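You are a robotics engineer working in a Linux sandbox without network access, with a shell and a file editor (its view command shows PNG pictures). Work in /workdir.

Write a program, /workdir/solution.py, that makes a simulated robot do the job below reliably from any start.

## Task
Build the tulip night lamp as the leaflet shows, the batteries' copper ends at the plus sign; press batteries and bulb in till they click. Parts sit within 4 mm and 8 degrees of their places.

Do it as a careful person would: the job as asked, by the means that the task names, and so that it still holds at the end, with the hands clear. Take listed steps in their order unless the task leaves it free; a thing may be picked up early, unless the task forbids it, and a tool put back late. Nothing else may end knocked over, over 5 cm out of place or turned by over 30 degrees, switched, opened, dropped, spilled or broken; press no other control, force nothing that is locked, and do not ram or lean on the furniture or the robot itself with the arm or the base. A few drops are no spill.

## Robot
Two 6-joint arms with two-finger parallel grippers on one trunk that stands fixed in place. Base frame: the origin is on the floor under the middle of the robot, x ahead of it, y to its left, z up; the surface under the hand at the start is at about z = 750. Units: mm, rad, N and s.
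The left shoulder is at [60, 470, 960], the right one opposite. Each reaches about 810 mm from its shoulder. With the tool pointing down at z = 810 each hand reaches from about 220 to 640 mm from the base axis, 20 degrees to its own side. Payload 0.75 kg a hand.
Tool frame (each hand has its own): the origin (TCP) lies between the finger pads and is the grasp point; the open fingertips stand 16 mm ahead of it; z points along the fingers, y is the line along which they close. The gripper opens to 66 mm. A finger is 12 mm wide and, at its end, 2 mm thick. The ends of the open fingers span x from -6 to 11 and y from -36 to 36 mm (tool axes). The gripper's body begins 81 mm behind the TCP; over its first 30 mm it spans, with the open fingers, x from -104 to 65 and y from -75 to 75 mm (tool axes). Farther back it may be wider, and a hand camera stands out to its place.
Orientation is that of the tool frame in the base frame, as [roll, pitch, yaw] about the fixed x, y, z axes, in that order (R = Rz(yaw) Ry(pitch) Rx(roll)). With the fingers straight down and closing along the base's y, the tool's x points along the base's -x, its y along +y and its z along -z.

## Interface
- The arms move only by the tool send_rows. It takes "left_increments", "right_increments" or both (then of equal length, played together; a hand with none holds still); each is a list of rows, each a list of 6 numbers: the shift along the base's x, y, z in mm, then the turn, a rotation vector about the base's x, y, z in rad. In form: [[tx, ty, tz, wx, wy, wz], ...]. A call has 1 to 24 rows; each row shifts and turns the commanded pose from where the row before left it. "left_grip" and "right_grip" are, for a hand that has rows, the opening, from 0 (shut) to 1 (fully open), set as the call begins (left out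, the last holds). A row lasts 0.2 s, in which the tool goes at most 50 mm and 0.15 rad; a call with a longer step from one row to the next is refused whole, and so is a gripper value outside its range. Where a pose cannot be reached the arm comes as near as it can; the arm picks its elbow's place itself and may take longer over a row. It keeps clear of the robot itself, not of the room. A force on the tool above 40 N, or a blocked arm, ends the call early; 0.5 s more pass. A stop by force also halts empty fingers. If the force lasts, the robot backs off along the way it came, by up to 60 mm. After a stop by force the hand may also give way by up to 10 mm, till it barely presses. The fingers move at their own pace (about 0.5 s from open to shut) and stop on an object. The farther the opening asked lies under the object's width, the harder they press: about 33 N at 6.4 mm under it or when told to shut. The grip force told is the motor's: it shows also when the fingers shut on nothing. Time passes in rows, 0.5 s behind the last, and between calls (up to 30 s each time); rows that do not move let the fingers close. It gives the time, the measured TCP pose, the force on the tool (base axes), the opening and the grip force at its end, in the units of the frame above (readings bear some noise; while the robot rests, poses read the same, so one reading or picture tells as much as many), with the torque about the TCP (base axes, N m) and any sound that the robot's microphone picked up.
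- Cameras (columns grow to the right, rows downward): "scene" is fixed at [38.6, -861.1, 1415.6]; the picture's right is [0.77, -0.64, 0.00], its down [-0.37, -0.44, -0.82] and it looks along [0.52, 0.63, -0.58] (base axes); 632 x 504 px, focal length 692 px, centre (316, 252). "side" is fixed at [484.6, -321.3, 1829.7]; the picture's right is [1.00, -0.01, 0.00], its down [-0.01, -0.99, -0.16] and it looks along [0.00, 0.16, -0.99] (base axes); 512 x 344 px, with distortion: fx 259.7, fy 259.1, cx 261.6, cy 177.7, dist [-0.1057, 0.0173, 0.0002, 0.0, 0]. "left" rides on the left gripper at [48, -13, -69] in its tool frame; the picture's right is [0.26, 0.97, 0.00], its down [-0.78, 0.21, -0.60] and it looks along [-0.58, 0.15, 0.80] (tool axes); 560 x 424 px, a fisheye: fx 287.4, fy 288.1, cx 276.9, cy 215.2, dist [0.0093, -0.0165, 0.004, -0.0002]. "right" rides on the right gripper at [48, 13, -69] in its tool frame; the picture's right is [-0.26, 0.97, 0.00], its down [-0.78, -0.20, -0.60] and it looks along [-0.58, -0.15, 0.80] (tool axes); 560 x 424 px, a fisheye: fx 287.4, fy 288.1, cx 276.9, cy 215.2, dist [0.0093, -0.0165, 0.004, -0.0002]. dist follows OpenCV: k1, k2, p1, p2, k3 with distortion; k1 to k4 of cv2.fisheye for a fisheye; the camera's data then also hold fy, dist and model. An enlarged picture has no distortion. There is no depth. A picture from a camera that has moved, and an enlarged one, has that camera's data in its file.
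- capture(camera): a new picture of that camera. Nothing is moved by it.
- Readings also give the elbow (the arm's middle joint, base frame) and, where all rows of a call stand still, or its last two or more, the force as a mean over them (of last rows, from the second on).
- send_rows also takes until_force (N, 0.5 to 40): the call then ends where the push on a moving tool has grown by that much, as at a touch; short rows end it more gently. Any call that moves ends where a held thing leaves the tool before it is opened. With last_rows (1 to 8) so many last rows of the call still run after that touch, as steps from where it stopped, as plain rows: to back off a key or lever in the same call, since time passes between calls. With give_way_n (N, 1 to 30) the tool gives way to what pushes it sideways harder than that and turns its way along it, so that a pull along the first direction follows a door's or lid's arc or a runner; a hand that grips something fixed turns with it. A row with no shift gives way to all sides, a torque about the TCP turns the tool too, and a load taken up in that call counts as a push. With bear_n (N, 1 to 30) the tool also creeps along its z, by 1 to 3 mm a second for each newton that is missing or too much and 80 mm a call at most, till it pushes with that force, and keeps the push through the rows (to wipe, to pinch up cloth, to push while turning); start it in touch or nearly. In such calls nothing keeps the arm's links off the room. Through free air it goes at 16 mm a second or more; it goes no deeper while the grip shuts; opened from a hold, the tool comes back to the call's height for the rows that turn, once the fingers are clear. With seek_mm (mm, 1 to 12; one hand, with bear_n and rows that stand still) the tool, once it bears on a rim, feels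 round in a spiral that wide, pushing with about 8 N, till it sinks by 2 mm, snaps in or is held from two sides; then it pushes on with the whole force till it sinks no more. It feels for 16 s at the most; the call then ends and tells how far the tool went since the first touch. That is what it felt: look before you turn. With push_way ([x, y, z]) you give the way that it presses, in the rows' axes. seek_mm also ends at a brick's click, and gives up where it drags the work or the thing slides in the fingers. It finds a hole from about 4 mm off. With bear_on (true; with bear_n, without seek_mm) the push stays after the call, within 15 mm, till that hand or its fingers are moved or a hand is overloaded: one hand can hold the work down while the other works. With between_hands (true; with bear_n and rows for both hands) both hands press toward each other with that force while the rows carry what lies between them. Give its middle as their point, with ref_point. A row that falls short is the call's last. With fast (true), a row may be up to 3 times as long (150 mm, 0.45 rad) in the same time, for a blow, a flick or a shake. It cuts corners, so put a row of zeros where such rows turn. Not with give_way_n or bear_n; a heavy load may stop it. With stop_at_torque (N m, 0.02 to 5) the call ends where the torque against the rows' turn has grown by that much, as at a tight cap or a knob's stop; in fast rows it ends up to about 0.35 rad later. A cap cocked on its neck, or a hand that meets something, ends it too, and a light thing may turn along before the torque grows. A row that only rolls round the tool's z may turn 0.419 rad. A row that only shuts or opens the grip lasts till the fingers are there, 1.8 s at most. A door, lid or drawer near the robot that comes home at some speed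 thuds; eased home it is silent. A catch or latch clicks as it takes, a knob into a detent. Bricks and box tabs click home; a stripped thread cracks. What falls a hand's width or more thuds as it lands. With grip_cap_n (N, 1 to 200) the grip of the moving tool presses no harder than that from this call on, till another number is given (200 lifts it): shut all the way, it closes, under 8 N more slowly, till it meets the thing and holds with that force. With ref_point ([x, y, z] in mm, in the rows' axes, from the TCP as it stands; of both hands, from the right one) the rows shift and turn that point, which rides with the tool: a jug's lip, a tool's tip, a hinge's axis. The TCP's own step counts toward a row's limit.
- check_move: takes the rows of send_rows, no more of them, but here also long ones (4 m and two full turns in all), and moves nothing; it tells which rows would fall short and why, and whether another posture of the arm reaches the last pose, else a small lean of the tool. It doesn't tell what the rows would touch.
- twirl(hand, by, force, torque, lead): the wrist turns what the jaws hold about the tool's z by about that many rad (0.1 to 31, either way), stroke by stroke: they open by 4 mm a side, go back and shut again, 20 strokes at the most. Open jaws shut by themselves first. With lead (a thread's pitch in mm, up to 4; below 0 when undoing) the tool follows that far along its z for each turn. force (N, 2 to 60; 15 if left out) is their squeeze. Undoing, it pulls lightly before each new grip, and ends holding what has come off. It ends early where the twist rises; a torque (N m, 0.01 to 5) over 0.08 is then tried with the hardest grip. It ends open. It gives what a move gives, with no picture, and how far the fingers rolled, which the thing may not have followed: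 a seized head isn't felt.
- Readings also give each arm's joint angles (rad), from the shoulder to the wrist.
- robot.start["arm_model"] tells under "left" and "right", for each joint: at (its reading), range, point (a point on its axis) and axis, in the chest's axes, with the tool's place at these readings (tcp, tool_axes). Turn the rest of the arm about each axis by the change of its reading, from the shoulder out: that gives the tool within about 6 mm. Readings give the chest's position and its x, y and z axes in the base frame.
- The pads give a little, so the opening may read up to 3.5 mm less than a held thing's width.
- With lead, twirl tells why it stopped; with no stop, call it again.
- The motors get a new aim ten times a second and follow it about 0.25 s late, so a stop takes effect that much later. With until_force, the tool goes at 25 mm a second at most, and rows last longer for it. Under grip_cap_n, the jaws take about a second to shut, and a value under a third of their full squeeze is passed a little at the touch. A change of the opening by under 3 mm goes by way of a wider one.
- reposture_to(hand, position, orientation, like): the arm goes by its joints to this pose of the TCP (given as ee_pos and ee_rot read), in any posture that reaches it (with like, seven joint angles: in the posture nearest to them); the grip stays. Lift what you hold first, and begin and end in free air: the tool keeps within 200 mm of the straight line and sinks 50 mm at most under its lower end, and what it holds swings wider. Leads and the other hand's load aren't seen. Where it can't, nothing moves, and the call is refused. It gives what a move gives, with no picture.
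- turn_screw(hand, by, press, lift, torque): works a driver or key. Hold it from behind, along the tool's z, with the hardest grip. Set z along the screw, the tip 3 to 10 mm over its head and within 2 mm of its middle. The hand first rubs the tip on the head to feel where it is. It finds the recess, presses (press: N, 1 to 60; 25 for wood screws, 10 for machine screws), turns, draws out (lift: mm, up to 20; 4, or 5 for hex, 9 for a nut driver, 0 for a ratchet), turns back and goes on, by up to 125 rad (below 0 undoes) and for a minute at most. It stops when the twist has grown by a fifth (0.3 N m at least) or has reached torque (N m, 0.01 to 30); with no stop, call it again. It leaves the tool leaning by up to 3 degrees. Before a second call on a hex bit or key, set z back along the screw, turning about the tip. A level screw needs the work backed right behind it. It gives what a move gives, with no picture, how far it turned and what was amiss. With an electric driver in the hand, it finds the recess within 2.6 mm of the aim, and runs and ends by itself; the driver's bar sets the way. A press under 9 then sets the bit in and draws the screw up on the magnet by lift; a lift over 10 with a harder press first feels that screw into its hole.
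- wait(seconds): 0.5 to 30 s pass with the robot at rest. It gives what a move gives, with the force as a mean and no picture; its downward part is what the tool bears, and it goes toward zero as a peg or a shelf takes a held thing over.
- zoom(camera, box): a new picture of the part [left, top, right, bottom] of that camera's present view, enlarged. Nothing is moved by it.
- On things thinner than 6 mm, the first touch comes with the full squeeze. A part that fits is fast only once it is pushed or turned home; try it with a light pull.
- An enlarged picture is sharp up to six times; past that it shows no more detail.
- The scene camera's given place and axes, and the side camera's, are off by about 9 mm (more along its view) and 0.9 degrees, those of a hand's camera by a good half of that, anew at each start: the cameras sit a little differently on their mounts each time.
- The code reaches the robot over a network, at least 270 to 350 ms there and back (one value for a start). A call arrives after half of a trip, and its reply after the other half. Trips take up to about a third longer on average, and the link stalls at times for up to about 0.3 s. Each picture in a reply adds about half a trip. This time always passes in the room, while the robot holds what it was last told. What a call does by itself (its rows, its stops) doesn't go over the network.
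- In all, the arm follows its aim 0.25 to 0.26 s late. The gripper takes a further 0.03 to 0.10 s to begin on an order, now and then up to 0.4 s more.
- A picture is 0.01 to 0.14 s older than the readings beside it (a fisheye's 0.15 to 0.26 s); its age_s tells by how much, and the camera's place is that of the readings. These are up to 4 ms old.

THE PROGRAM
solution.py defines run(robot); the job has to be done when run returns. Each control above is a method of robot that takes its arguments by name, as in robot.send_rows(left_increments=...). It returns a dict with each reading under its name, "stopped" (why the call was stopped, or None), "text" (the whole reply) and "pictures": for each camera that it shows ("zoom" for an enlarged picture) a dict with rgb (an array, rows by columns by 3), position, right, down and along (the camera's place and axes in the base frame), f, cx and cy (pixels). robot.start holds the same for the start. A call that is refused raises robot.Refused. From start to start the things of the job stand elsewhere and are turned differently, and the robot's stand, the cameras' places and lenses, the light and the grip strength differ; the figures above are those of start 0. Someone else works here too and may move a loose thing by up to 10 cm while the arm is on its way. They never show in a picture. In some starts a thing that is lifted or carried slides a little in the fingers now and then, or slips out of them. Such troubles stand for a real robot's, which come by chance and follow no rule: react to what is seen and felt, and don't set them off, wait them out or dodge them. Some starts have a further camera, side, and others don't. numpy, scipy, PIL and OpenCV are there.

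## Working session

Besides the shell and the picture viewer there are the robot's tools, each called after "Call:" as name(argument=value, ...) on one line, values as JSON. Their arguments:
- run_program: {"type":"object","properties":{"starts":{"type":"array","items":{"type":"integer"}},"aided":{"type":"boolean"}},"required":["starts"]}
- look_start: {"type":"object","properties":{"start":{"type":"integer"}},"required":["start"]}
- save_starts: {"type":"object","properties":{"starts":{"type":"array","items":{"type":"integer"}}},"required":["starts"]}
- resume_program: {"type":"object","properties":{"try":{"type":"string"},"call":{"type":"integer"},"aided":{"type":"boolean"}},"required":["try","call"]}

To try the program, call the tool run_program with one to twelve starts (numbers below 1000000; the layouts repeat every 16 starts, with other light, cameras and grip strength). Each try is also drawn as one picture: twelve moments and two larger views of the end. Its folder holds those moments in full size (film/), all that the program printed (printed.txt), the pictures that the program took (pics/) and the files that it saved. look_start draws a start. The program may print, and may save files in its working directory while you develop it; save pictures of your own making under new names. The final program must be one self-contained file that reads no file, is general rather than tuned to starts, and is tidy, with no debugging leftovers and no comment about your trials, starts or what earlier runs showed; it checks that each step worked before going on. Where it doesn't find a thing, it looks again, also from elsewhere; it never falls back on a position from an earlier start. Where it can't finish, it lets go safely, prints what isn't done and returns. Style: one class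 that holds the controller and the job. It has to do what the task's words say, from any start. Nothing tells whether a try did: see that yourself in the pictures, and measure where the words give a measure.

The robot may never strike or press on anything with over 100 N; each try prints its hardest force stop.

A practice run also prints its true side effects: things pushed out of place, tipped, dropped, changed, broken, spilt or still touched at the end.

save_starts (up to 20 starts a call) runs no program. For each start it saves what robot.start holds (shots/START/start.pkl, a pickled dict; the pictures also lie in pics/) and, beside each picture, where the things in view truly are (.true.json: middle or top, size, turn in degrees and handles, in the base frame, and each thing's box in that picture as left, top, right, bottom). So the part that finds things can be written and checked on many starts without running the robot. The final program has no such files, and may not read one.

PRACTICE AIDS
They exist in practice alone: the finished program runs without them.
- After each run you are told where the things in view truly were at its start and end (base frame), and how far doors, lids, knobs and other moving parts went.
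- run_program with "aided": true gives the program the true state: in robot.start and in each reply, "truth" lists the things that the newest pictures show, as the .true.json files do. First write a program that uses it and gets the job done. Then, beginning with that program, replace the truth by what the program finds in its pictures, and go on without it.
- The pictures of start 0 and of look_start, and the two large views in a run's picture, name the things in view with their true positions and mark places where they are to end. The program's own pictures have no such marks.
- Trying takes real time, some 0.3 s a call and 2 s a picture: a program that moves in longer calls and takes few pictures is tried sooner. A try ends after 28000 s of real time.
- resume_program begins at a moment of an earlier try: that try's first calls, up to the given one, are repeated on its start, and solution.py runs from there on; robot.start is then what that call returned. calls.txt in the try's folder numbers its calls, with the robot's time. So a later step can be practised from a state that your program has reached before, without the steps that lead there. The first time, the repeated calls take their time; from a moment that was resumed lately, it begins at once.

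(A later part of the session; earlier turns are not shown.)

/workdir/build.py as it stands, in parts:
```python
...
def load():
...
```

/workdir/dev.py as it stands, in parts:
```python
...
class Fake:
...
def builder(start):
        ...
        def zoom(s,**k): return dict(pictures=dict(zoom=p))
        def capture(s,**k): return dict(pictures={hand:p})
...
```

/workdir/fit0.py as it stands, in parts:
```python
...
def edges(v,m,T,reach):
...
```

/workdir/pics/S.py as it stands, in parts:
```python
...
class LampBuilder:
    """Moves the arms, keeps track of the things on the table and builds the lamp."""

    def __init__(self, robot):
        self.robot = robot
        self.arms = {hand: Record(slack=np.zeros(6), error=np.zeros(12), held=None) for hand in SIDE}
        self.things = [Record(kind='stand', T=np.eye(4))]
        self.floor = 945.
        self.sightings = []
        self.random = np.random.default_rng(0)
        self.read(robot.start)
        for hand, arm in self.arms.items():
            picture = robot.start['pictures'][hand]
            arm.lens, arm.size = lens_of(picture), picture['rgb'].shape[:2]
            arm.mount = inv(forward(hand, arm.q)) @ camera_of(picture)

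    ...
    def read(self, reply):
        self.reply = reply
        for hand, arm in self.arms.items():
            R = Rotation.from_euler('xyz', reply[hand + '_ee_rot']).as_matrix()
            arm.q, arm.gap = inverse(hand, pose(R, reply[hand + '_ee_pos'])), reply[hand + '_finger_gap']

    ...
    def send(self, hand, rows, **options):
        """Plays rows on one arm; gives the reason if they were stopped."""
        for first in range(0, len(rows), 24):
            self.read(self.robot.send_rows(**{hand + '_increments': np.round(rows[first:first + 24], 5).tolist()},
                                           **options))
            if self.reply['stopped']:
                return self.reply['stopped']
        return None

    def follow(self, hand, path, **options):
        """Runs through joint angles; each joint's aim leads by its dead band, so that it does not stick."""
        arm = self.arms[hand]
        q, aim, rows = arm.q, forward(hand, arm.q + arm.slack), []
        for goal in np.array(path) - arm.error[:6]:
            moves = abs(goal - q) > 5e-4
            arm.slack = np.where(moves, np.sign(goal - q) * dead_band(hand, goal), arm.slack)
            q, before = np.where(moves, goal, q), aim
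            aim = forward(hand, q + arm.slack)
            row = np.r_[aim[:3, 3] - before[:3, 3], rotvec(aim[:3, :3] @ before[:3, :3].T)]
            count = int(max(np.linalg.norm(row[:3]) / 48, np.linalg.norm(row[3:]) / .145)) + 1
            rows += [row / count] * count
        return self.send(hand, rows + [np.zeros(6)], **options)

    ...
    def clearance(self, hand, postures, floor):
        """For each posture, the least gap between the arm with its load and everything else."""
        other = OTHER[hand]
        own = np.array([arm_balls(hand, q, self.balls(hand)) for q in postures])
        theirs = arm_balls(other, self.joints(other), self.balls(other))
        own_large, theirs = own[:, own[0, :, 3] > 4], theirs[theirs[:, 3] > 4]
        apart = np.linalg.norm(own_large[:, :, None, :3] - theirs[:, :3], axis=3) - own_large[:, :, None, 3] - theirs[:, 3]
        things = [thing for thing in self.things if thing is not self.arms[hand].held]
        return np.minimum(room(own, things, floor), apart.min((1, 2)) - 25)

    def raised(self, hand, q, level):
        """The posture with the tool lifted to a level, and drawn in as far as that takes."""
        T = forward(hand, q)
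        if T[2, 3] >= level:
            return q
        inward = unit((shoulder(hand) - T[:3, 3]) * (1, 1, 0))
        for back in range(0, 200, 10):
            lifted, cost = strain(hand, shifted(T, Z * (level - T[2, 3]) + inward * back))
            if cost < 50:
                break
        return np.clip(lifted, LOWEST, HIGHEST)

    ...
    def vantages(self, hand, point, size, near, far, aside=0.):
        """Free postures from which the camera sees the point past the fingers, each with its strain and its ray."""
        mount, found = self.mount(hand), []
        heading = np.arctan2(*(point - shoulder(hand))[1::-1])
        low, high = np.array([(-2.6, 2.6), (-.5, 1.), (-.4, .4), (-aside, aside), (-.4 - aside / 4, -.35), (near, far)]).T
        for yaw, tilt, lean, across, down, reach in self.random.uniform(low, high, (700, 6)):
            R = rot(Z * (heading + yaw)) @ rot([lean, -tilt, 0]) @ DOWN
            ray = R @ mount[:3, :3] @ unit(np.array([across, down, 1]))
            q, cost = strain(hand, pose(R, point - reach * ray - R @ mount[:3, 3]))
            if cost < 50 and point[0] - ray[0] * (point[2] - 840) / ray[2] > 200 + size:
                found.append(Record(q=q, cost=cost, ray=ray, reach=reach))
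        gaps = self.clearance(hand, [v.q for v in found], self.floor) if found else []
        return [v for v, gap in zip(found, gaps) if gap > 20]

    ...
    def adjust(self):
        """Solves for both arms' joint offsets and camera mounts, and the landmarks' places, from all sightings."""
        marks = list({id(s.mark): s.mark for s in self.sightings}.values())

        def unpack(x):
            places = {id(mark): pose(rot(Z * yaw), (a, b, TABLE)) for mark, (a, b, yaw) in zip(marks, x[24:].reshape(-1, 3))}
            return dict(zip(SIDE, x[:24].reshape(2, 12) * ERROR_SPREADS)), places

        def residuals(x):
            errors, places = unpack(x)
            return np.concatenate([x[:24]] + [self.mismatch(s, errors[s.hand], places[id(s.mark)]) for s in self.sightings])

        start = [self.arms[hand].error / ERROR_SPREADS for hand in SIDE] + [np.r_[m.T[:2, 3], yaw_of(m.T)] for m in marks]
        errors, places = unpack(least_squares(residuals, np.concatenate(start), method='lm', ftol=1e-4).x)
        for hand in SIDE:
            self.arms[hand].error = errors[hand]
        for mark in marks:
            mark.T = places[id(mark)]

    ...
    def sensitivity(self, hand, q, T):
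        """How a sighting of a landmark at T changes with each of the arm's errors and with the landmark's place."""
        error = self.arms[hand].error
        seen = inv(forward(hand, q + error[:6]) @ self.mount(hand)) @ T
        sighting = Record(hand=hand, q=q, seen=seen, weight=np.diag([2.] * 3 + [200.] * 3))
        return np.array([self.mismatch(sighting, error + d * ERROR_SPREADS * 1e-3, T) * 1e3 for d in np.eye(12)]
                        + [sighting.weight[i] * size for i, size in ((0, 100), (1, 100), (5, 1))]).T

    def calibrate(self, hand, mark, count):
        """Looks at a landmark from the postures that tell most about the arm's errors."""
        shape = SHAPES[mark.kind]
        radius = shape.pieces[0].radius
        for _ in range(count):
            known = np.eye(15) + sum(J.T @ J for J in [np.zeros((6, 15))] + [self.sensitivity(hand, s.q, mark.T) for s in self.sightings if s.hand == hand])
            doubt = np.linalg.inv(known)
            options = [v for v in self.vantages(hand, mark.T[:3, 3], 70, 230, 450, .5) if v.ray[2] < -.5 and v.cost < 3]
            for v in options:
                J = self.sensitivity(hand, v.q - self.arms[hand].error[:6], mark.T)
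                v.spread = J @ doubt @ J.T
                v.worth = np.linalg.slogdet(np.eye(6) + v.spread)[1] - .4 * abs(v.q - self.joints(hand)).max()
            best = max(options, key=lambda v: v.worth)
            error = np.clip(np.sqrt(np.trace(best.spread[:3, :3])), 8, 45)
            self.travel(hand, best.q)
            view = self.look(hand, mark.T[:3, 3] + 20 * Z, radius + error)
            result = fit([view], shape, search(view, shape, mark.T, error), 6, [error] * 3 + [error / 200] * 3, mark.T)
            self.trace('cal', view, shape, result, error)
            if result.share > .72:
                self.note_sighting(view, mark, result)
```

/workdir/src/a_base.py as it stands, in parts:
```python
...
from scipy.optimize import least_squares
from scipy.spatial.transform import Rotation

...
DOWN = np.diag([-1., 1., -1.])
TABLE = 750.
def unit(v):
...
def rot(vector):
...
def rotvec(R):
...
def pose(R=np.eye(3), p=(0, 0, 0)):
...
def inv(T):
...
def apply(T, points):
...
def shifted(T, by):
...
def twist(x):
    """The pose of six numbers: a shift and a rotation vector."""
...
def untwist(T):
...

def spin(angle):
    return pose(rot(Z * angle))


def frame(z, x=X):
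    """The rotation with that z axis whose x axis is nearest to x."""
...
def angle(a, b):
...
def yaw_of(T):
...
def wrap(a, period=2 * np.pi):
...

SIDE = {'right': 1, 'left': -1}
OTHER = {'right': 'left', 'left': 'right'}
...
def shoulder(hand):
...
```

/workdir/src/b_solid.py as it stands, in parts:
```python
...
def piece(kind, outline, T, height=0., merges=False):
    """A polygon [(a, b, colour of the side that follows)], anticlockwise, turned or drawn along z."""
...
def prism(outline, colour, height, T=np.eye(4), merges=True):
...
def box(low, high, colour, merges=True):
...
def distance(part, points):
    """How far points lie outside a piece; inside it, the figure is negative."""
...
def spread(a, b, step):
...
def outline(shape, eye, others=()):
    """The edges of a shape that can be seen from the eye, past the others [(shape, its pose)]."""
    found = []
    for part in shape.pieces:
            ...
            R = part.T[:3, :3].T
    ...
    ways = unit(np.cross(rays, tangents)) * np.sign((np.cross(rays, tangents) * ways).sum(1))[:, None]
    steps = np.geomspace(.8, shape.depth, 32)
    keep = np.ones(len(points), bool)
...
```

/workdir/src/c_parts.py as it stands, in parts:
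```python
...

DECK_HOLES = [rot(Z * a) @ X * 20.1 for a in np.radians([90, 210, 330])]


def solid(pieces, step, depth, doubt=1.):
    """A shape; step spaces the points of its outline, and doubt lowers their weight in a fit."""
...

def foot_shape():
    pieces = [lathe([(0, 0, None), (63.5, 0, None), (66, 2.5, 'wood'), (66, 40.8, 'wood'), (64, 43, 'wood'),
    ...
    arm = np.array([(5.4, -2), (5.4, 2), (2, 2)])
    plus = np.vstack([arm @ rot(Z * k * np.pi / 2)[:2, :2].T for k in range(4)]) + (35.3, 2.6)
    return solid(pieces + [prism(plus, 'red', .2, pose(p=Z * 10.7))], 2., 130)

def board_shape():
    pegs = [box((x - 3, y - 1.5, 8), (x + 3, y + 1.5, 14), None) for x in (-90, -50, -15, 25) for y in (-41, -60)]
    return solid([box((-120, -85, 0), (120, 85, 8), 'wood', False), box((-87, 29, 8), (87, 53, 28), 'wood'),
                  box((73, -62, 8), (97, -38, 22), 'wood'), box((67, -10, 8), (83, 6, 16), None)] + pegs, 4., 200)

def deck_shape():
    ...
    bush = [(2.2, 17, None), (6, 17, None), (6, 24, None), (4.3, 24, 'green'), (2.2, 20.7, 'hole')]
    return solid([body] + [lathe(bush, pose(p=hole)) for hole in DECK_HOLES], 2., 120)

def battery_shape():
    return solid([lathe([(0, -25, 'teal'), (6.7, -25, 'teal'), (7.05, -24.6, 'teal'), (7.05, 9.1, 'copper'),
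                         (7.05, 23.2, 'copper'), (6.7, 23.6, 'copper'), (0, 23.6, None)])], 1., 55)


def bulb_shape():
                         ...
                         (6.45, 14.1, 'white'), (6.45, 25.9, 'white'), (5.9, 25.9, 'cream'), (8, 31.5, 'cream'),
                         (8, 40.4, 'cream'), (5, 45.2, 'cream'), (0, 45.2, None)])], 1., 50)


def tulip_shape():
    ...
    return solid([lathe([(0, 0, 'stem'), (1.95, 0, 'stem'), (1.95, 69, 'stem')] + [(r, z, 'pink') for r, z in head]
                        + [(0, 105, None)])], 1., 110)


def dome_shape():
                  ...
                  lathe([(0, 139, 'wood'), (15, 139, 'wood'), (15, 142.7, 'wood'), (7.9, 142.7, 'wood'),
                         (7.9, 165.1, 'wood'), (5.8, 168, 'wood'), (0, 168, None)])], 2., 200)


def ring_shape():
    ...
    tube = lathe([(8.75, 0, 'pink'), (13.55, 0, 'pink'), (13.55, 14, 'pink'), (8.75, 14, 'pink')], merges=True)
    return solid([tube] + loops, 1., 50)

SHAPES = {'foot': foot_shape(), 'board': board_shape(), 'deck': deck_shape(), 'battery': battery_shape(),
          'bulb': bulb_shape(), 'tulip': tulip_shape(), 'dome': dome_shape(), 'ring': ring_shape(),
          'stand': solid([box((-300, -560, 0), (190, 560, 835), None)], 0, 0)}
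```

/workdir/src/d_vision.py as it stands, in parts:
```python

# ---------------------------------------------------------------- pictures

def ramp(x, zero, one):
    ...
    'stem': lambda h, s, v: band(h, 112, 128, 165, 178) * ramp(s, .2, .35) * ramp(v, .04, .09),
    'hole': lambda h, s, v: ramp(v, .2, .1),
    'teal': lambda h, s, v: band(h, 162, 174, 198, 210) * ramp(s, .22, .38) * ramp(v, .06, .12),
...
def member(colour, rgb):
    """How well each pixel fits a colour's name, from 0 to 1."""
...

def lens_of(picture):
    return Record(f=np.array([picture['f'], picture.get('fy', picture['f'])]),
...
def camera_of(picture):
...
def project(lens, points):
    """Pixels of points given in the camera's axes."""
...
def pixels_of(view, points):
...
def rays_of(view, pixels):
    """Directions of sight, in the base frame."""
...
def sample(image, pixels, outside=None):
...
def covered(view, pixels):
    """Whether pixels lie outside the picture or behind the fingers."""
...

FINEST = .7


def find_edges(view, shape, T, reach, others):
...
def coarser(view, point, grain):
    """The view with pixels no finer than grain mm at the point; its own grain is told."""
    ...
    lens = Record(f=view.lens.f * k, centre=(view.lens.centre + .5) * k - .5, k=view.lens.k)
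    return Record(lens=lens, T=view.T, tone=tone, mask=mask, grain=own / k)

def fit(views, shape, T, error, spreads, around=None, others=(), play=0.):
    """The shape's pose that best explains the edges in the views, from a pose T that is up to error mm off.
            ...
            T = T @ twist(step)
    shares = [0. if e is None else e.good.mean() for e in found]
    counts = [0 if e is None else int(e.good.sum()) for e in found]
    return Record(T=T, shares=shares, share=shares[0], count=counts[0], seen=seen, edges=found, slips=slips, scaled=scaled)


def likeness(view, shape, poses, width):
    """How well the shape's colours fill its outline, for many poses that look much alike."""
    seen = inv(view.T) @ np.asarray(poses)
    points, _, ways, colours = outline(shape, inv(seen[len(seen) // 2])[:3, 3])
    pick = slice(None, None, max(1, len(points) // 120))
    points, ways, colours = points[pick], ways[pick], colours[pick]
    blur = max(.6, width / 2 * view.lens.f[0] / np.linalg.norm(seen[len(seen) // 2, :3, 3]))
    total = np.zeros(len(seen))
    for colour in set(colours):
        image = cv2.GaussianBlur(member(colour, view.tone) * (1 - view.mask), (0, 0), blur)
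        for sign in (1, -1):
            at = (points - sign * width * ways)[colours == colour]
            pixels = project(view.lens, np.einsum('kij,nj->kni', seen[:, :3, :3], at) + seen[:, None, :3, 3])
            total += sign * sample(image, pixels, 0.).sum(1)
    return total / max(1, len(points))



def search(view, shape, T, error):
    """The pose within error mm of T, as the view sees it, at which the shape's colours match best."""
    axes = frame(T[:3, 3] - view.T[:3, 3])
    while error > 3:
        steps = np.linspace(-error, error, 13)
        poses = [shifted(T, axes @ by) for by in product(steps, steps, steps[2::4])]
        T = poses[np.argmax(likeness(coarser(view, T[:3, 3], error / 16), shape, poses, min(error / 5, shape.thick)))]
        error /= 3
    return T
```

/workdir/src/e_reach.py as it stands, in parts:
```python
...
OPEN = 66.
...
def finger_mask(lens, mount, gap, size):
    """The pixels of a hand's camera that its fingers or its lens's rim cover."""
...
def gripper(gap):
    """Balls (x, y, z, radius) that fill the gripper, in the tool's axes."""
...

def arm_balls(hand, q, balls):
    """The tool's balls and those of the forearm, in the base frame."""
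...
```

View /workdir/pics/m.png

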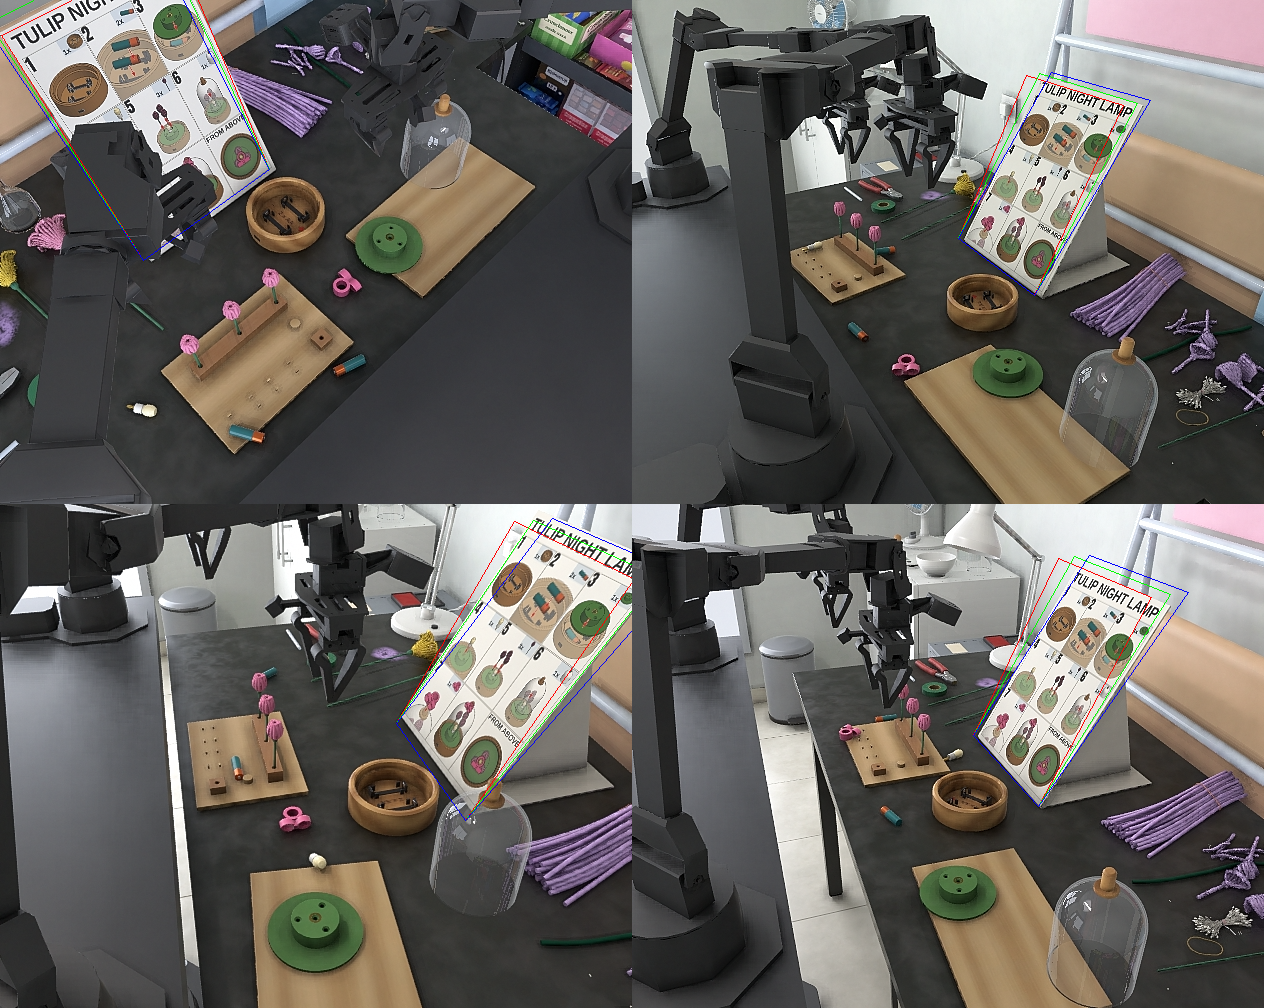

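```bash
cd /workdir && cp -r src src_v0 && python3 - <<'EOF'
import re
s=open('src/a_base.py').read()
a=s.index("SIDE = {")
s=s[:a]+'''SHOULDERS = {'right': np.array([60., -470., 960.]), 'left': np.array([60., 470., 960.])}
JOINT_SIGNS = {'right': np.ones(6), 'left': np.array([-1, 1, 1, -1, 1, -1])}
UPPER_ARM, FOREARM, HAND = np.array([59.55, 0., 300.]), 300., 199.7
FLANGE = np.array([[0., 0., 1.], [0., 1., 0.], [-1., 0., 0.]])
LOWEST = np.array([-1.9, -1.2, .3, -2.7, .2, -2.95])
HIGHEST = np.array([1.9, 1.15, 2.85, 2.7, 2.1, 2.95])
STIFFNESS = np.array([150, 270, 220, 45, 135, 45]) * 1000.


def chain(shoulder, q):
    """The tool's pose at the joint angles q, with each joint's axis and a point on it."""
    waist = rot(Z * q[0])
    elbow = shoulder + waist @ rot(Y * q[1]) @ UPPER_ARM
    forearm = waist @ rot(Y * (q[1] + q[2] - np.pi / 2))
    wrist = elbow + forearm[:, 0] * FOREARM
    rolled = forearm @ rot(X * q[3])
    flange = rolled @ rot(Y * q[4]) @ rot(X * q[5])
    axes = np.array([Z, waist[:, 1], waist[:, 1], forearm[:, 0], rolled[:, 1], flange[:, 0]])
    points = np.array([shoulder, shoulder, elbow, wrist, wrist, wrist])
    return pose(flange @ FLANGE, wrist + flange[:, 0] * HAND), axes, points


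def forward(shoulder, q):
    return chain(shoulder, q)[0]


def jacobian(shoulder, q, point=None):
    """How a point that rides with the tool, and the tool's axes, move with each joint."""
    T, axes, points = chain(shoulder, q)
    return np.vstack([np.cross(axes, (T[:3, 3] if point is None else point) - points).T, axes.T])


def inverse(shoulder, T):
    """The joint angles for a tool pose, elbow up; a pose out of reach gives a stretched arm."""
    w = T[:3, 3] - HAND * T[:3, 2] - shoulder
    upper = np.linalg.norm(UPPER_ARM)
    d = np.clip(np.linalg.norm(w), 30, upper + FOREARM - .01)
    rise = np.arctan2(w[2], np.hypot(w[0], w[1]))
    at_shoulder = np.arccos((upper ** 2 + d * d - FOREARM ** 2) / (2 * upper * d))
    at_wrist = np.arccos((FOREARM ** 2 + d * d - upper ** 2) / (2 * FOREARM * d))
    q0 = np.arctan2(w[1], w[0])
    q1 = np.pi / 2 - rise - at_shoulder - np.arctan2(UPPER_ARM[0], UPPER_ARM[2])
    q2 = np.pi / 2 - q1 - rise + at_wrist
    M = (rot(Z * q0) @ rot(Y * (at_wrist - rise))).T @ T[:3, :3] @ FLANGE.T
    return np.array([q0, q1, q2, np.arctan2(M[1, 0], -M[2, 0]), np.arccos(np.clip(M[0, 0], -1, 1)),
                     np.arctan2(M[0, 1], M[0, 2])])


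def joints_read(hand, reply):
    """The joint angles that best agree with both the coarse joint readings and the finer pose reading."""
    q = np.delete(reply[hand + '_joint angles'], 2) * JOINT_SIGNS[hand]
    told = pose(Rotation.from_euler('xyz', reply[hand + '_ee_rot']).as_matrix(), reply[hand + '_ee_pos'])
    weights = 1 / np.array([.12, .12, .12, .002, .002, .002])
    system = np.vstack([jacobian(SHOULDERS[hand], q) * weights[:, None], np.eye(6) / .00053])
    miss = step_between(forward(SHOULDERS[hand], q), told)
    return q + np.linalg.lstsq(system, np.r_[miss * weights, np.zeros(6)], rcond=None)[0]
'''
s=s.replace('''def spin(angle):
    return pose(rot(Z * angle))
''','''def step_between(A, B):
    """The shift and the turn, in the base's axes, that take one pose to the other."""
    return np.r_[B[:3, 3] - A[:3, 3], rotvec(B[:3, :3] @ A[:3, :3].T)]


def between(A, B, share):
    step = step_between(A, B) * share
    return pose(rot(step[3:]) @ A[:3, :3], A[:3, 3] + step[:3])


def spin(by):
    return pose(rot(Z * by))


def spins(count, period=2 * np.pi):
    return [spin(period * k / count) for k in range(count)]
''')
open('src/a_base.py','w').write(s)

s=open('src/c_parts.py').read()
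a=s.index('def solid('); b=s.index('def foot_shape')
s=s[:a]+'''def solid(pieces, step=2., doubt=1., turns=1, sign=None, rests=(), marks=()):
    """A shape, and what tells it in a picture.

    step spaces the points of its outline and doubt lowers their weight in a fit. It looks the same after
    each of so many turns about z. sign is the colour, radius and place of its most telling patch, rests are
    the ways it can lie on the table, each with the number of headings to try, and marks are coloured points
    that show its heading.
    """
    hull = []
    for part in pieces:
        a, b = part.corners.T
        if part.kind == 'lathe':
            hull += [apply(part.T @ turn, np.c_[a, 0 * a, b]) for turn in spins(12)]
        else:
            hull += [apply(part.T, np.c_[a, b, 0 * a + z]) for z in (0, part.height)]
    hull = np.vstack(hull)
    hull = hull[ConvexHull(hull).vertices]
    middle = (hull.min(0) + hull.max(0)) / 2
    return Record(pieces=pieces, step=step, doubt=doubt, turns=turns, sign=sign, rests=rests, marks=marks, hull=hull,
                  middle=middle, radius=np.linalg.norm(hull - middle, axis=1).max())


def standing(height, headings):
    return pose(p=Z * height), headings


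def lying(height, rise):
    return pose(frame([np.cos(rise), 0, np.sin(rise)], Z), Z * height), 24


'''+s[b:]
s=s.replace("pose(p=Z * 10.7))], 2., 130)","""pose(p=Z * 10.7))], sign=('wood', 60, Z * 30),
                 rests=[standing(0, 1)], marks=[('black', strips), ('red', [PLUS] * 8)])""")
s=s.replace("[:2, :2].T for k in range(4)]) + (35.3, 2.6)\n","[:2, :2].T for k in range(4)]) + PLUS[:2]\n    strips = [(x, y, 12.2) for x in (-12, -4, 4, 12) for y in (-21, 21)]\n")
s=s.replace("""    return solid([box((-120, -85, 0), (120, 85, 8), 'wood', False), box((-87, 29, 8), (87, 53, 28), 'wood'),
                  box((73, -62, 8), (97, -38, 22), 'wood'), box((67, -10, 8), (83, 6, 16), None)] + pegs, 4., 200)""",
"""    pieces = [box((-120, -85, 0), (120, 85, 8), 'wood', False), box((-87, 29, 8), (87, 53, 28), 'wood'),
              box((73, -62, 8), (97, -38, 22), 'wood'), box((67, -10, 8), (83, 6, 16), None)]
    return solid(pieces + pegs, 4., sign=('wood', 95, Z * 8), rests=[standing(0, 24)])


def leaflet_shape():
    slope = pose(frame([-.84, 0, .55], -Y))
    hem = piece('prism', [(-140, 0, 'white'), (140, 0, 'white'), (140, 120, None), (-140, 120, 'white')], slope, .5)
    return solid([hem, prism([(2, 0), (243, 0), (243, 352), (232, 352)], None, 280, pose(rot(X * np.pi / 2), Y * 140))], 6.)""")
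s=s.replace("for hole in DECK_HOLES], 2., 120)","""for hole in DECK_HOLES], turns=3, sign=('green', 50, Z * 10),
                 rests=[standing(4, 1)], marks=[('hole', [hole + Z * 21.5 for hole in DECK_HOLES])])""")
s=s.replace("(0, 23.6, None)])], 1., 55)","""(0, 23.6, None)])],
                 1., turns=ROUND, sign=('teal', 10, Z * -8), rests=[lying(10, 0)])""")
s=s.replace("(0, 45.2, None)])], 1., 50)","""(0, 45.2, None)])],
                 1., turns=ROUND, sign=('cream', 8, Z * 35), rests=[lying(8, .09)])""")
s=s.replace("+ [(0, 105, None)])], 1., 110)","""+ [(0, 105, None)])],
                 1., 4., ROUND, sign=('pink', 13, Z * 91), rests=[standing(7, 1), lying(4, .11)])""")
s=s.replace("(0, 168, None)])], 2., 200)","""(0, 168, None)])],
                 turns=ROUND, sign=('wood', 13, Z * 150), rests=[standing(4, 1)])""")
s=s.replace("return solid([tube] + loops, 1., 50)","return solid([tube] + loops, 1., sign=('pink', 20, (0, -8, 10)), rests=[standing(4, 24)])")
s=s.replace("""          'stand': solid([box((-300, -560, 0), (190, 560, 835), None)], 0, 0)}""","""          'leaflet': leaflet_shape(), 'stand': solid([box((-300, -560, 0), (190, 560, 835), None)]),
          'unseen': solid([box((620, -500, 0), (900, 500, 1150), None)])}""")
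s=s.replace("DECK_HOLES = [","ROUND = 36\nPLUS = (35.3, 2.6, 10.7)\nDECK_HOLES = [")
open('src/c_parts.py','w').write(s)
s=open('src/a_base.py').read().replace("from scipy.spatial.transform","from scipy.spatial import ConvexHull\nfrom scipy.spatial.transform"); open('src/a_base.py','w').write(s)
s=open('src/b_solid.py').read().replace("shape.depth","2 * shape.radius"); open('src/b_solid.py','w').write(s)

s=open('src/d_vision.py').read()
s=s.replace("'hole': lambda h, s, v: ramp(v, .2, .1),","'hole': lambda h, s, v: 1 - v,")
s=s.replace('''def lens_of(picture):''','''def colour_gains(rgb):
    """The gains that take the cast out of a camera's greys."""
    pixels = cv2.GaussianBlur(rgb.astype(np.float32), (0, 0), 2).reshape(-1, 3)
    greys = pixels[(np.ptp(pixels, axis=1) < .2 * pixels.max(1)) & (pixels.max(1) > 25)]
    return np.median(greys.mean(1, keepdims=True) / greys, 0) * np.float32([1, 1.01, .99])


def tint(view, colour, blur):
    """Where a view shows a colour, blurred by so many pixels."""
    key = colour, round(max(.6, blur), 1)
    if key not in view.tints:
        view.tints[key] = cv2.GaussianBlur(member(colour, view.tone) * (1 - view.mask), (0, 0), key[1])
    return view.tints[key]


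def lens_of(picture):''')
s=s.replace("return Record(lens=lens, T=view.T, tone=tone, mask=mask, grain=own / k)","return Record(lens=lens, T=view.T, tone=tone, mask=mask, tints={}, grain=own / k)")
s=s.replace("""    shares = [0. if e is None else e.good.mean() for e in found]
    counts = [0 if e is None else int(e.good.sum()) for e in found]
    return Record(T=T, shares=shares, share=shares[0], count=counts[0], seen=seen, edges=found, slips=slips, scaled=scaled)""",
"""    good = np.concatenate([edges.good for edges in found if edges] + [np.zeros(FEWEST)])
    return Record(T=T, share=good.mean(), seen=seen, edges=found, slips=slips, scaled=scaled)""")
s=s.replace("FINEST = .7\n","FINEST = .7\nFEWEST = 12\n")
a=s.index('def likeness(')
s=s[:a]+'''def likeness(view, shape, poses, width):
    """How well the shape's colours fill its outline, for many poses that look much alike."""
    seen = inv(view.T) @ np.asarray(poses)
    points, _, ways, colours = outline(shape, inv(seen[len(seen) // 2])[:3, 3])
    pick = slice(None, None, max(1, len(points) // 120))
    points, ways, colours = points[pick], ways[pick], colours[pick]
    total = np.zeros(len(seen))
    for colour, sign in product(set(colours) - {'any'}, (1, -1)):
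        at = (points - sign * width * ways)[colours == colour]
        pixels = project(view.lens, np.einsum('kij,nj->kni', seen[:, :3, :3], at) + seen[:, None, :3, 3])
        total += sign * sample(tint(view, colour, width / 2 / view.grain), pixels, 0.).sum(1)
    return total / max(1, len(points))


def search(view, shape, starts, error, count=1):
    """The few poses, each within error mm of one of the starts, at which the shape's colours match best."""
    middle = apply(starts[0], shape.middle)
    axes = frame(middle - view.T[:3, 3])
    while True:
        steps, scaled, found = np.linspace(-error, error, 11), coarser(view, middle, error / 16), []
        shifts = np.array(list(product(steps, steps, steps[2::3]))) @ axes.T
        for T in starts:
            poses = np.tile(T, (len(shifts), 1, 1))
            poses[:, :3, 3] += shifts
            scores = likeness(scaled, shape, poses, min(error / 4, 2.5 * shape.step))
            found.append((scores.max(), poses[scores.argmax()]))
        starts, error = [T for _, T in sorted(found, key=lambda item: -item[0])[:count]], error / 3
        if error < 3:
            return starts


def turn_to_marks(view, shape, T):
    """The pose turned about its axis so that the shape's marks lie on their colours."""
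    poses = T @ np.array(spins(120 // shape.turns, 2 * np.pi / shape.turns))
    scaled, total = coarser(view, T[:3, 3], .5), 0
    for colour, points in shape.marks:
        pixels = pixels_of(scaled, np.array([apply(P, points) for P in poses]))
        total += sample(tint(scaled, colour, 1.5 / scaled.grain), pixels, 0.).sum(1)
    return poses[np.argmax(total)]


def patches(views, colour, radius, level):
    """Places at a level where the views agree on a patch of that colour and about that size, best first."""
    cell = max(2.5, radius / 8)
    xs, ys = np.arange(170, 700, cell), np.arange(-780, 480, cell)
    grid = np.stack(np.broadcast_arrays(xs[:, None], ys[None], level), -1)
    total, weight = 0, .3
    for view in views:
        pixels = pixels_of(view, grid)
        total += sample(tint(view, colour, 1), pixels, 0.)
        weight += 1 - sample(view.mask, pixels, 1.)
    inside, around = (cv2.GaussianBlur(total / weight, (0, 0), k * radius / cell) for k in (.6, 1.5))
    score = inside - around
    peaks = np.argwhere((score > .05) & (score == cv2.dilate(score, np.ones((int(2 * radius / cell),) * 2))))
    return [grid[i, j] for i, j in sorted(peaks, key=lambda peak: -score[tuple(peak)])]


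def recognise(views, shape, starts, error, others, spreads, play=0.):
    """The best fit of a shape from any of the starts; its heading is then set by its marks."""
    starts = search(views[0], shape, starts, error, 3)
    best = max((fit(views, shape, T, 5, spreads, others=others, play=play) for T in starts), key=lambda r: r.share)
    if shape.marks:
        best = fit(views, shape, turn_to_marks(views[0], shape, best.T), 2, spreads, others=others, play=play)
    return best


def detect(views, shape, others, tries):
    """Fits of a shape at the likeliest patches of its colour that the others do not explain, best first."""
    colour, radius, patch = shape.sign
    found = []
    for rest, headings in shape.rests:
        offset, left = apply(rest, patch), tries
        for place in patches(views, colour, radius, TABLE + offset[2]):
            clear = [view for view in views if sees(view, place, others)]
            if clear and left:
                clear = sorted(clear, key=lambda view: np.linalg.norm(view.T[:3, 3] - place))[:3]
                starts = [pose(p=place) @ turn @ shifted(rest, -offset) for turn in spins(headings)]
                found.append(recognise(clear, shape, starts, 6 + radius / 3, others, [8, 8, 8, .07, .07, .15], 1.5))
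                left -= 1
    return sorted(found, key=lambda result: -result.share)


def sees(view, point, others):
    """Whether a point lies in the view, with none of the others in front of it."""
    line = np.linspace(point, view.T[:3, 3], 150)
    return not (covered(view, pixels_of(view, point[None, None])).any()
                or any(distance(part, apply(inv(T), line)).min() < 1 for shape, T in others for part in shape.pieces))
'''
open('src/d_vision.py','w').write(s)

s=open('src/e_reach.py').read()
a=s.index('def arm_balls(')
s=s[:a]+'''def arm_balls(shoulder, q, balls):
    """The tool's balls and those of the forearm, in the base frame."""
    T, _, points = chain(shoulder, q)
    forearm = np.c_[np.linspace(points[3], points[2], 6)[1:], np.full(5, 42)]
    return np.vstack([np.c_[apply(T, balls[:, :3]), balls[:, 3]], forearm])


def room(balls, things, floor=TABLE, enough=45.):
    """Each ball's gap to the floor and the things."""
    gaps = np.minimum(balls[..., 2] - balls[..., 3] - floor, enough)
    for thing in things:
        local = apply(inv(thing.T), balls[..., :3])
        for part in thing.shape.pieces:
            near = np.linalg.norm(local - part.centre, axis=-1) - balls[..., 3] - part.radius < gaps
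            gaps[near] = np.minimum(gaps[near], distance(part, local[near]) - balls[near, 3])
    return gaps


def strain(shoulder, T):
    """The joint angles for a tool pose and how awkward they are; infinite means out of reach."""
    q = inverse(shoulder, T)
    stretch = np.linalg.norm(T[:3, 3] - HAND * T[:3, 2] - shoulder)
    spare = np.minimum(q - LOWEST, HIGHEST - q)
    if stretch > 596 or spare.min() < 0:
        return q, np.inf
    cramp = 2 * (np.maximum(0, 1 - spare / .35) ** 2).sum()
    return q, (max(0, stretch - 555) / 25) ** 2 + cramp + .1 * q[3] ** 2 + .05 * q[5] ** 2


def dead_band(shoulder, q):
    """How far each joint's aim runs ahead of it before it moves."""
    T, _, points = chain(shoulder, q)
    lever = np.hypot(*(points[3] + 80 * T[:3, 2] - shoulder)[:2])
    return np.array([3, 6 + lever / 52, 6.2, 3.8, 4, 2.6]) / 1000


def slant(shoulder, T):
    """A way down to a pose on which none of the three big joints rests: the joints' rates and the shift."""
    J = jacobian(shoulder, inverse(shoulder, T), T[:3, 3] - HAND * T[:3, 2])[:3, :3]
    levers = np.linalg.norm(J, axis=0)
    down = np.linalg.solve(J, -Z) * levers
    rates = np.where(down < -1e-6, -1, 1) * np.maximum(abs(down), .3) / levers
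    return rates, J @ rates


def sweep(shoulder, vias, step):
    """Joint angles through the vias, setting off and stopping gently, with at most step mm from one to the next."""
    path = []
    for a, b in zip(vias, vias[1:]):
        poses = [forward(shoulder, q) for q in np.linspace(a, b, 7)]
        length = 6 * max(np.linalg.norm(step_between(A, B) * [1, 1, 1, 260, 260, 260]) for A, B in zip(poses, poses[1:]))
        count = int(np.ceil(length / step)) + 2 if length > .1 else 0
        pace = np.minimum(np.minimum(np.arange(count), np.arange(count)[::-1]) + 1, 3)
        path += [a + (b - a) * share for share in np.cumsum(pace) / max(1, pace.sum())]
    return path


# ---------------------------------------------------------------- ways to hold the parts


def holds(width, point, depth, leans, openings=(12, 6), headings=(0,)):
    """Tool poses in a part's frame that pinch it at a point, so deep along the fingers.

    At a lean of 0 the fingers point down the part's axis; a positive lean lowers the camera. Each lean, in
    degrees, comes with its cost.
    """
    found = []
    for (lean, cost), (rank, opening), heading in product(leans.items(), enumerate(openings), headings):
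        R = rot(Z * np.radians(heading)) @ rot(-Y * np.radians(lean)) @ DOWN
        found.append(Record(T=pose(R, point - R @ (2.5, 0, depth)), width=width, gap=min(OPEN, width + opening),
                            cost=cost + 1.5 * rank))
    return found


def handling(ways, reach_in, entry, hover, push=0.):
    """How a part is handled.

    The fingers go reach_in mm straight down around it. It goes the last entry mm straight down into its seat
    and is carried there no lower than hover mm above it; push is the most force its click may take.
    """
    return Record(holds=ways, reach_in=reach_in, entry=entry, hover=hover, push=push)


HANDLING = {
    'battery': handling([hold for tilt, depth in ((0, 11), (15, 12), (30, 13.5), (45, 15))
                         for hold in holds(14, Z * 0, depth, {side * 90 + way * tilt: (tilt / 25) ** 2
                                                              for side in (-1, 1) for way in (-1, 1)})], 14, 14, 45, 30),
    'deck': handling(holds(55.6, Z * 16, 10, {0: .3, 12: 0, 24: .5, 36: 2}, (11,), range(0, 120, 15)), 18, 16, 40),
    'bulb': handling(holds(16, Z * 35, 12.5, {45: 1, 55: 0, 65: .2, 75: 1, 90: 3, -45: 4, -60: 3, -75: 3}), 14, 17, 42, 30),
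    'tulip': handling(holds(24, Z * 91, 5, {0: .6, 15: .1, 25: 0, 35: .2, 45: .8, 55: 2, 70: 4}, (14, 7)), 26, 23, 62),
    'dome': handling(holds(15.8, Z * 157, 7, {0: 1, 12: .3, 22: 0, 32: .4, 42: 1.5}, (20,)), 22, 12, 120),
    'ring': handling(holds(27, np.array([0, 2.5, 8]), 12, {0: 0, 15: 0, 30: .8, -15: .4, -30: 1.5}, headings=(90, 270))
                     + holds(37, np.array([0, -5, 8]), 12, {0: 1.5, 15: 1.5, 30: 2, -15: 2, -30: 3}, headings=(0, 180)),
                     16, 28, 52),
}
'''
open('src/e_reach.py','w').write(s)
EOF
cat > src/f_job.py <<'EOF'

# ---------------------------------------------------------------- the job

ERROR_SPREADS = np.array([.012, .012, .012, .05, .05, .05, 4, 4, 4, .01, .01, .01, 5, 5, 1.5])
STOCK = {'tulip': 3, 'deck': 1, 'dome': 1, 'battery': 2, 'bulb': 1, 'ring': 1}
LOOKOUTS = {'left': (260, 70), 'right': (-520, -330, -140)}
ON_TABLE = [6, 6, 4, .01, .01, .1]
LOOSE = [6, 6, 6, .1, .1, .15]
IN_HAND = [3, 1.5, 3, .03, .1, .03]


def new_thing(kind, T):
    return Record(kind=kind, shape=SHAPES[kind], T=T)


def middle_of(thing):
    return apply(thing.T, thing.shape.middle)


def misplacement(shape, T, seat):
    """How far, in mm and degrees, a part at T is from a seat."""
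    off = inv(seat) @ T
    turn = 0 if shape.turns == ROUND else abs(wrap(yaw_of(off), 2 * np.pi / shape.turns))
    return np.linalg.norm(apply(off, shape.middle * Z) - shape.middle * Z), np.degrees(max(angle(off[:3, 2], Z), turn))


class LampBuilder:
    """Moves the arms, keeps track of the things on the table and builds the lamp."""

    def __init__(self, robot):
        self.robot = robot
        self.arms = [Record(name=hand, shoulder=SHOULDERS[hand], slack=np.zeros(6), error=np.zeros(15), load=None,
                            parked=False) for hand in ('right', 'left')]
        self.things = [new_thing('stand', np.eye(4)), new_thing('unseen', np.eye(4))]
        self.lamp, self.sightings = [], []
        self.floor = 945.
        self.random = np.random.default_rng(0)
        self.read(robot.start)
        for arm, other in zip(self.arms, self.arms[::-1]):
            picture = robot.start['pictures'][arm.name]
            arm.other, arm.lens, arm.size = other, lens_of(picture), picture['rgb'].shape[:2]
            arm.mount, arm.gains = inv(self.tool(arm)) @ camera_of(picture), colour_gains(picture['rgb'])

    # ------------------------------------------------------------ moving

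    def read(self, reply):
        self.reply = reply
        for arm in self.arms:
            arm.q, arm.gap = joints_read(arm.name, reply), reply[arm.name + '_finger_gap']

    def joints(self, arm):
        return arm.q + arm.error[:6]

    def tool(self, arm):
        return forward(arm.shoulder, self.joints(arm))

    def mount(self, arm):
        return arm.mount @ twist(arm.error[6:12])

    def send(self, arm, rows, gap=None):
        """Plays rows on one arm, and sets its opening; gives the reason if they were stopped."""
        options = {} if gap is None else {arm.name + '_grip': float(np.clip(gap / OPEN, 0, 1))}
        arm.parked = False
        for first in range(0, len(rows), 24):
            options[arm.name + '_increments'] = np.round(rows[first:first + 24], 5).tolist()
            self.read(self.robot.send_rows(**options))
            self.trace('send', arm, rows)
            if self.reply['stopped']:
                arm.slack = np.zeros(6)
                return self.reply['stopped']
        return None

    def follow(self, arm, path, gap=None):
        """Runs through joint angles; each joint's aim leads by its dead band, so that it does not stick."""
        q, rows = self.joints(arm), []
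        aim = forward(arm.shoulder, q + arm.slack)
        for goal in path:
            moves = abs(goal - q) > 1.5e-3
            arm.slack = np.where(moves, np.sign(goal - q) * dead_band(arm.shoulder, goal), arm.slack)
            q, before = np.where(moves, goal, q), aim
            aim = forward(arm.shoulder, q + arm.slack)
            row = step_between(before, aim)
            count = int(max(np.linalg.norm(row[:3]) / 48, np.linalg.norm(row[3:]) / .145)) + 1
            rows += [row / count] * count
        return self.send(arm, rows + [np.zeros(6)], gap)

    def line(self, arm, poses, step=10.):
        """Joint angles that take the tool along straight lines through the poses."""
        path = []
        for start, goal in zip(poses, poses[1:]):
            count = int(np.linalg.norm(step_between(start, goal) * [1, 1, 1, 200, 200, 200]) / step) + 1
            path += [inverse(arm.shoulder, between(start, goal, k / count)) for k in range(1, count + 1)]
        return path

    def rise(self, arm, height):
        start = self.tool(arm)
        return self.follow(arm, self.line(arm, [start, shifted(start, Z * height)]))

    def nudge(self, arm, shift):
        """Shifts the tool without turning it, which the arm does most finely."""
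        count = int(np.linalg.norm(shift) / 6) + 1
        return self.send(arm, [np.r_[shift / count, 0, 0, 0]] * count + [np.zeros(6)])

    def glide(self, arm, goal, point, within):
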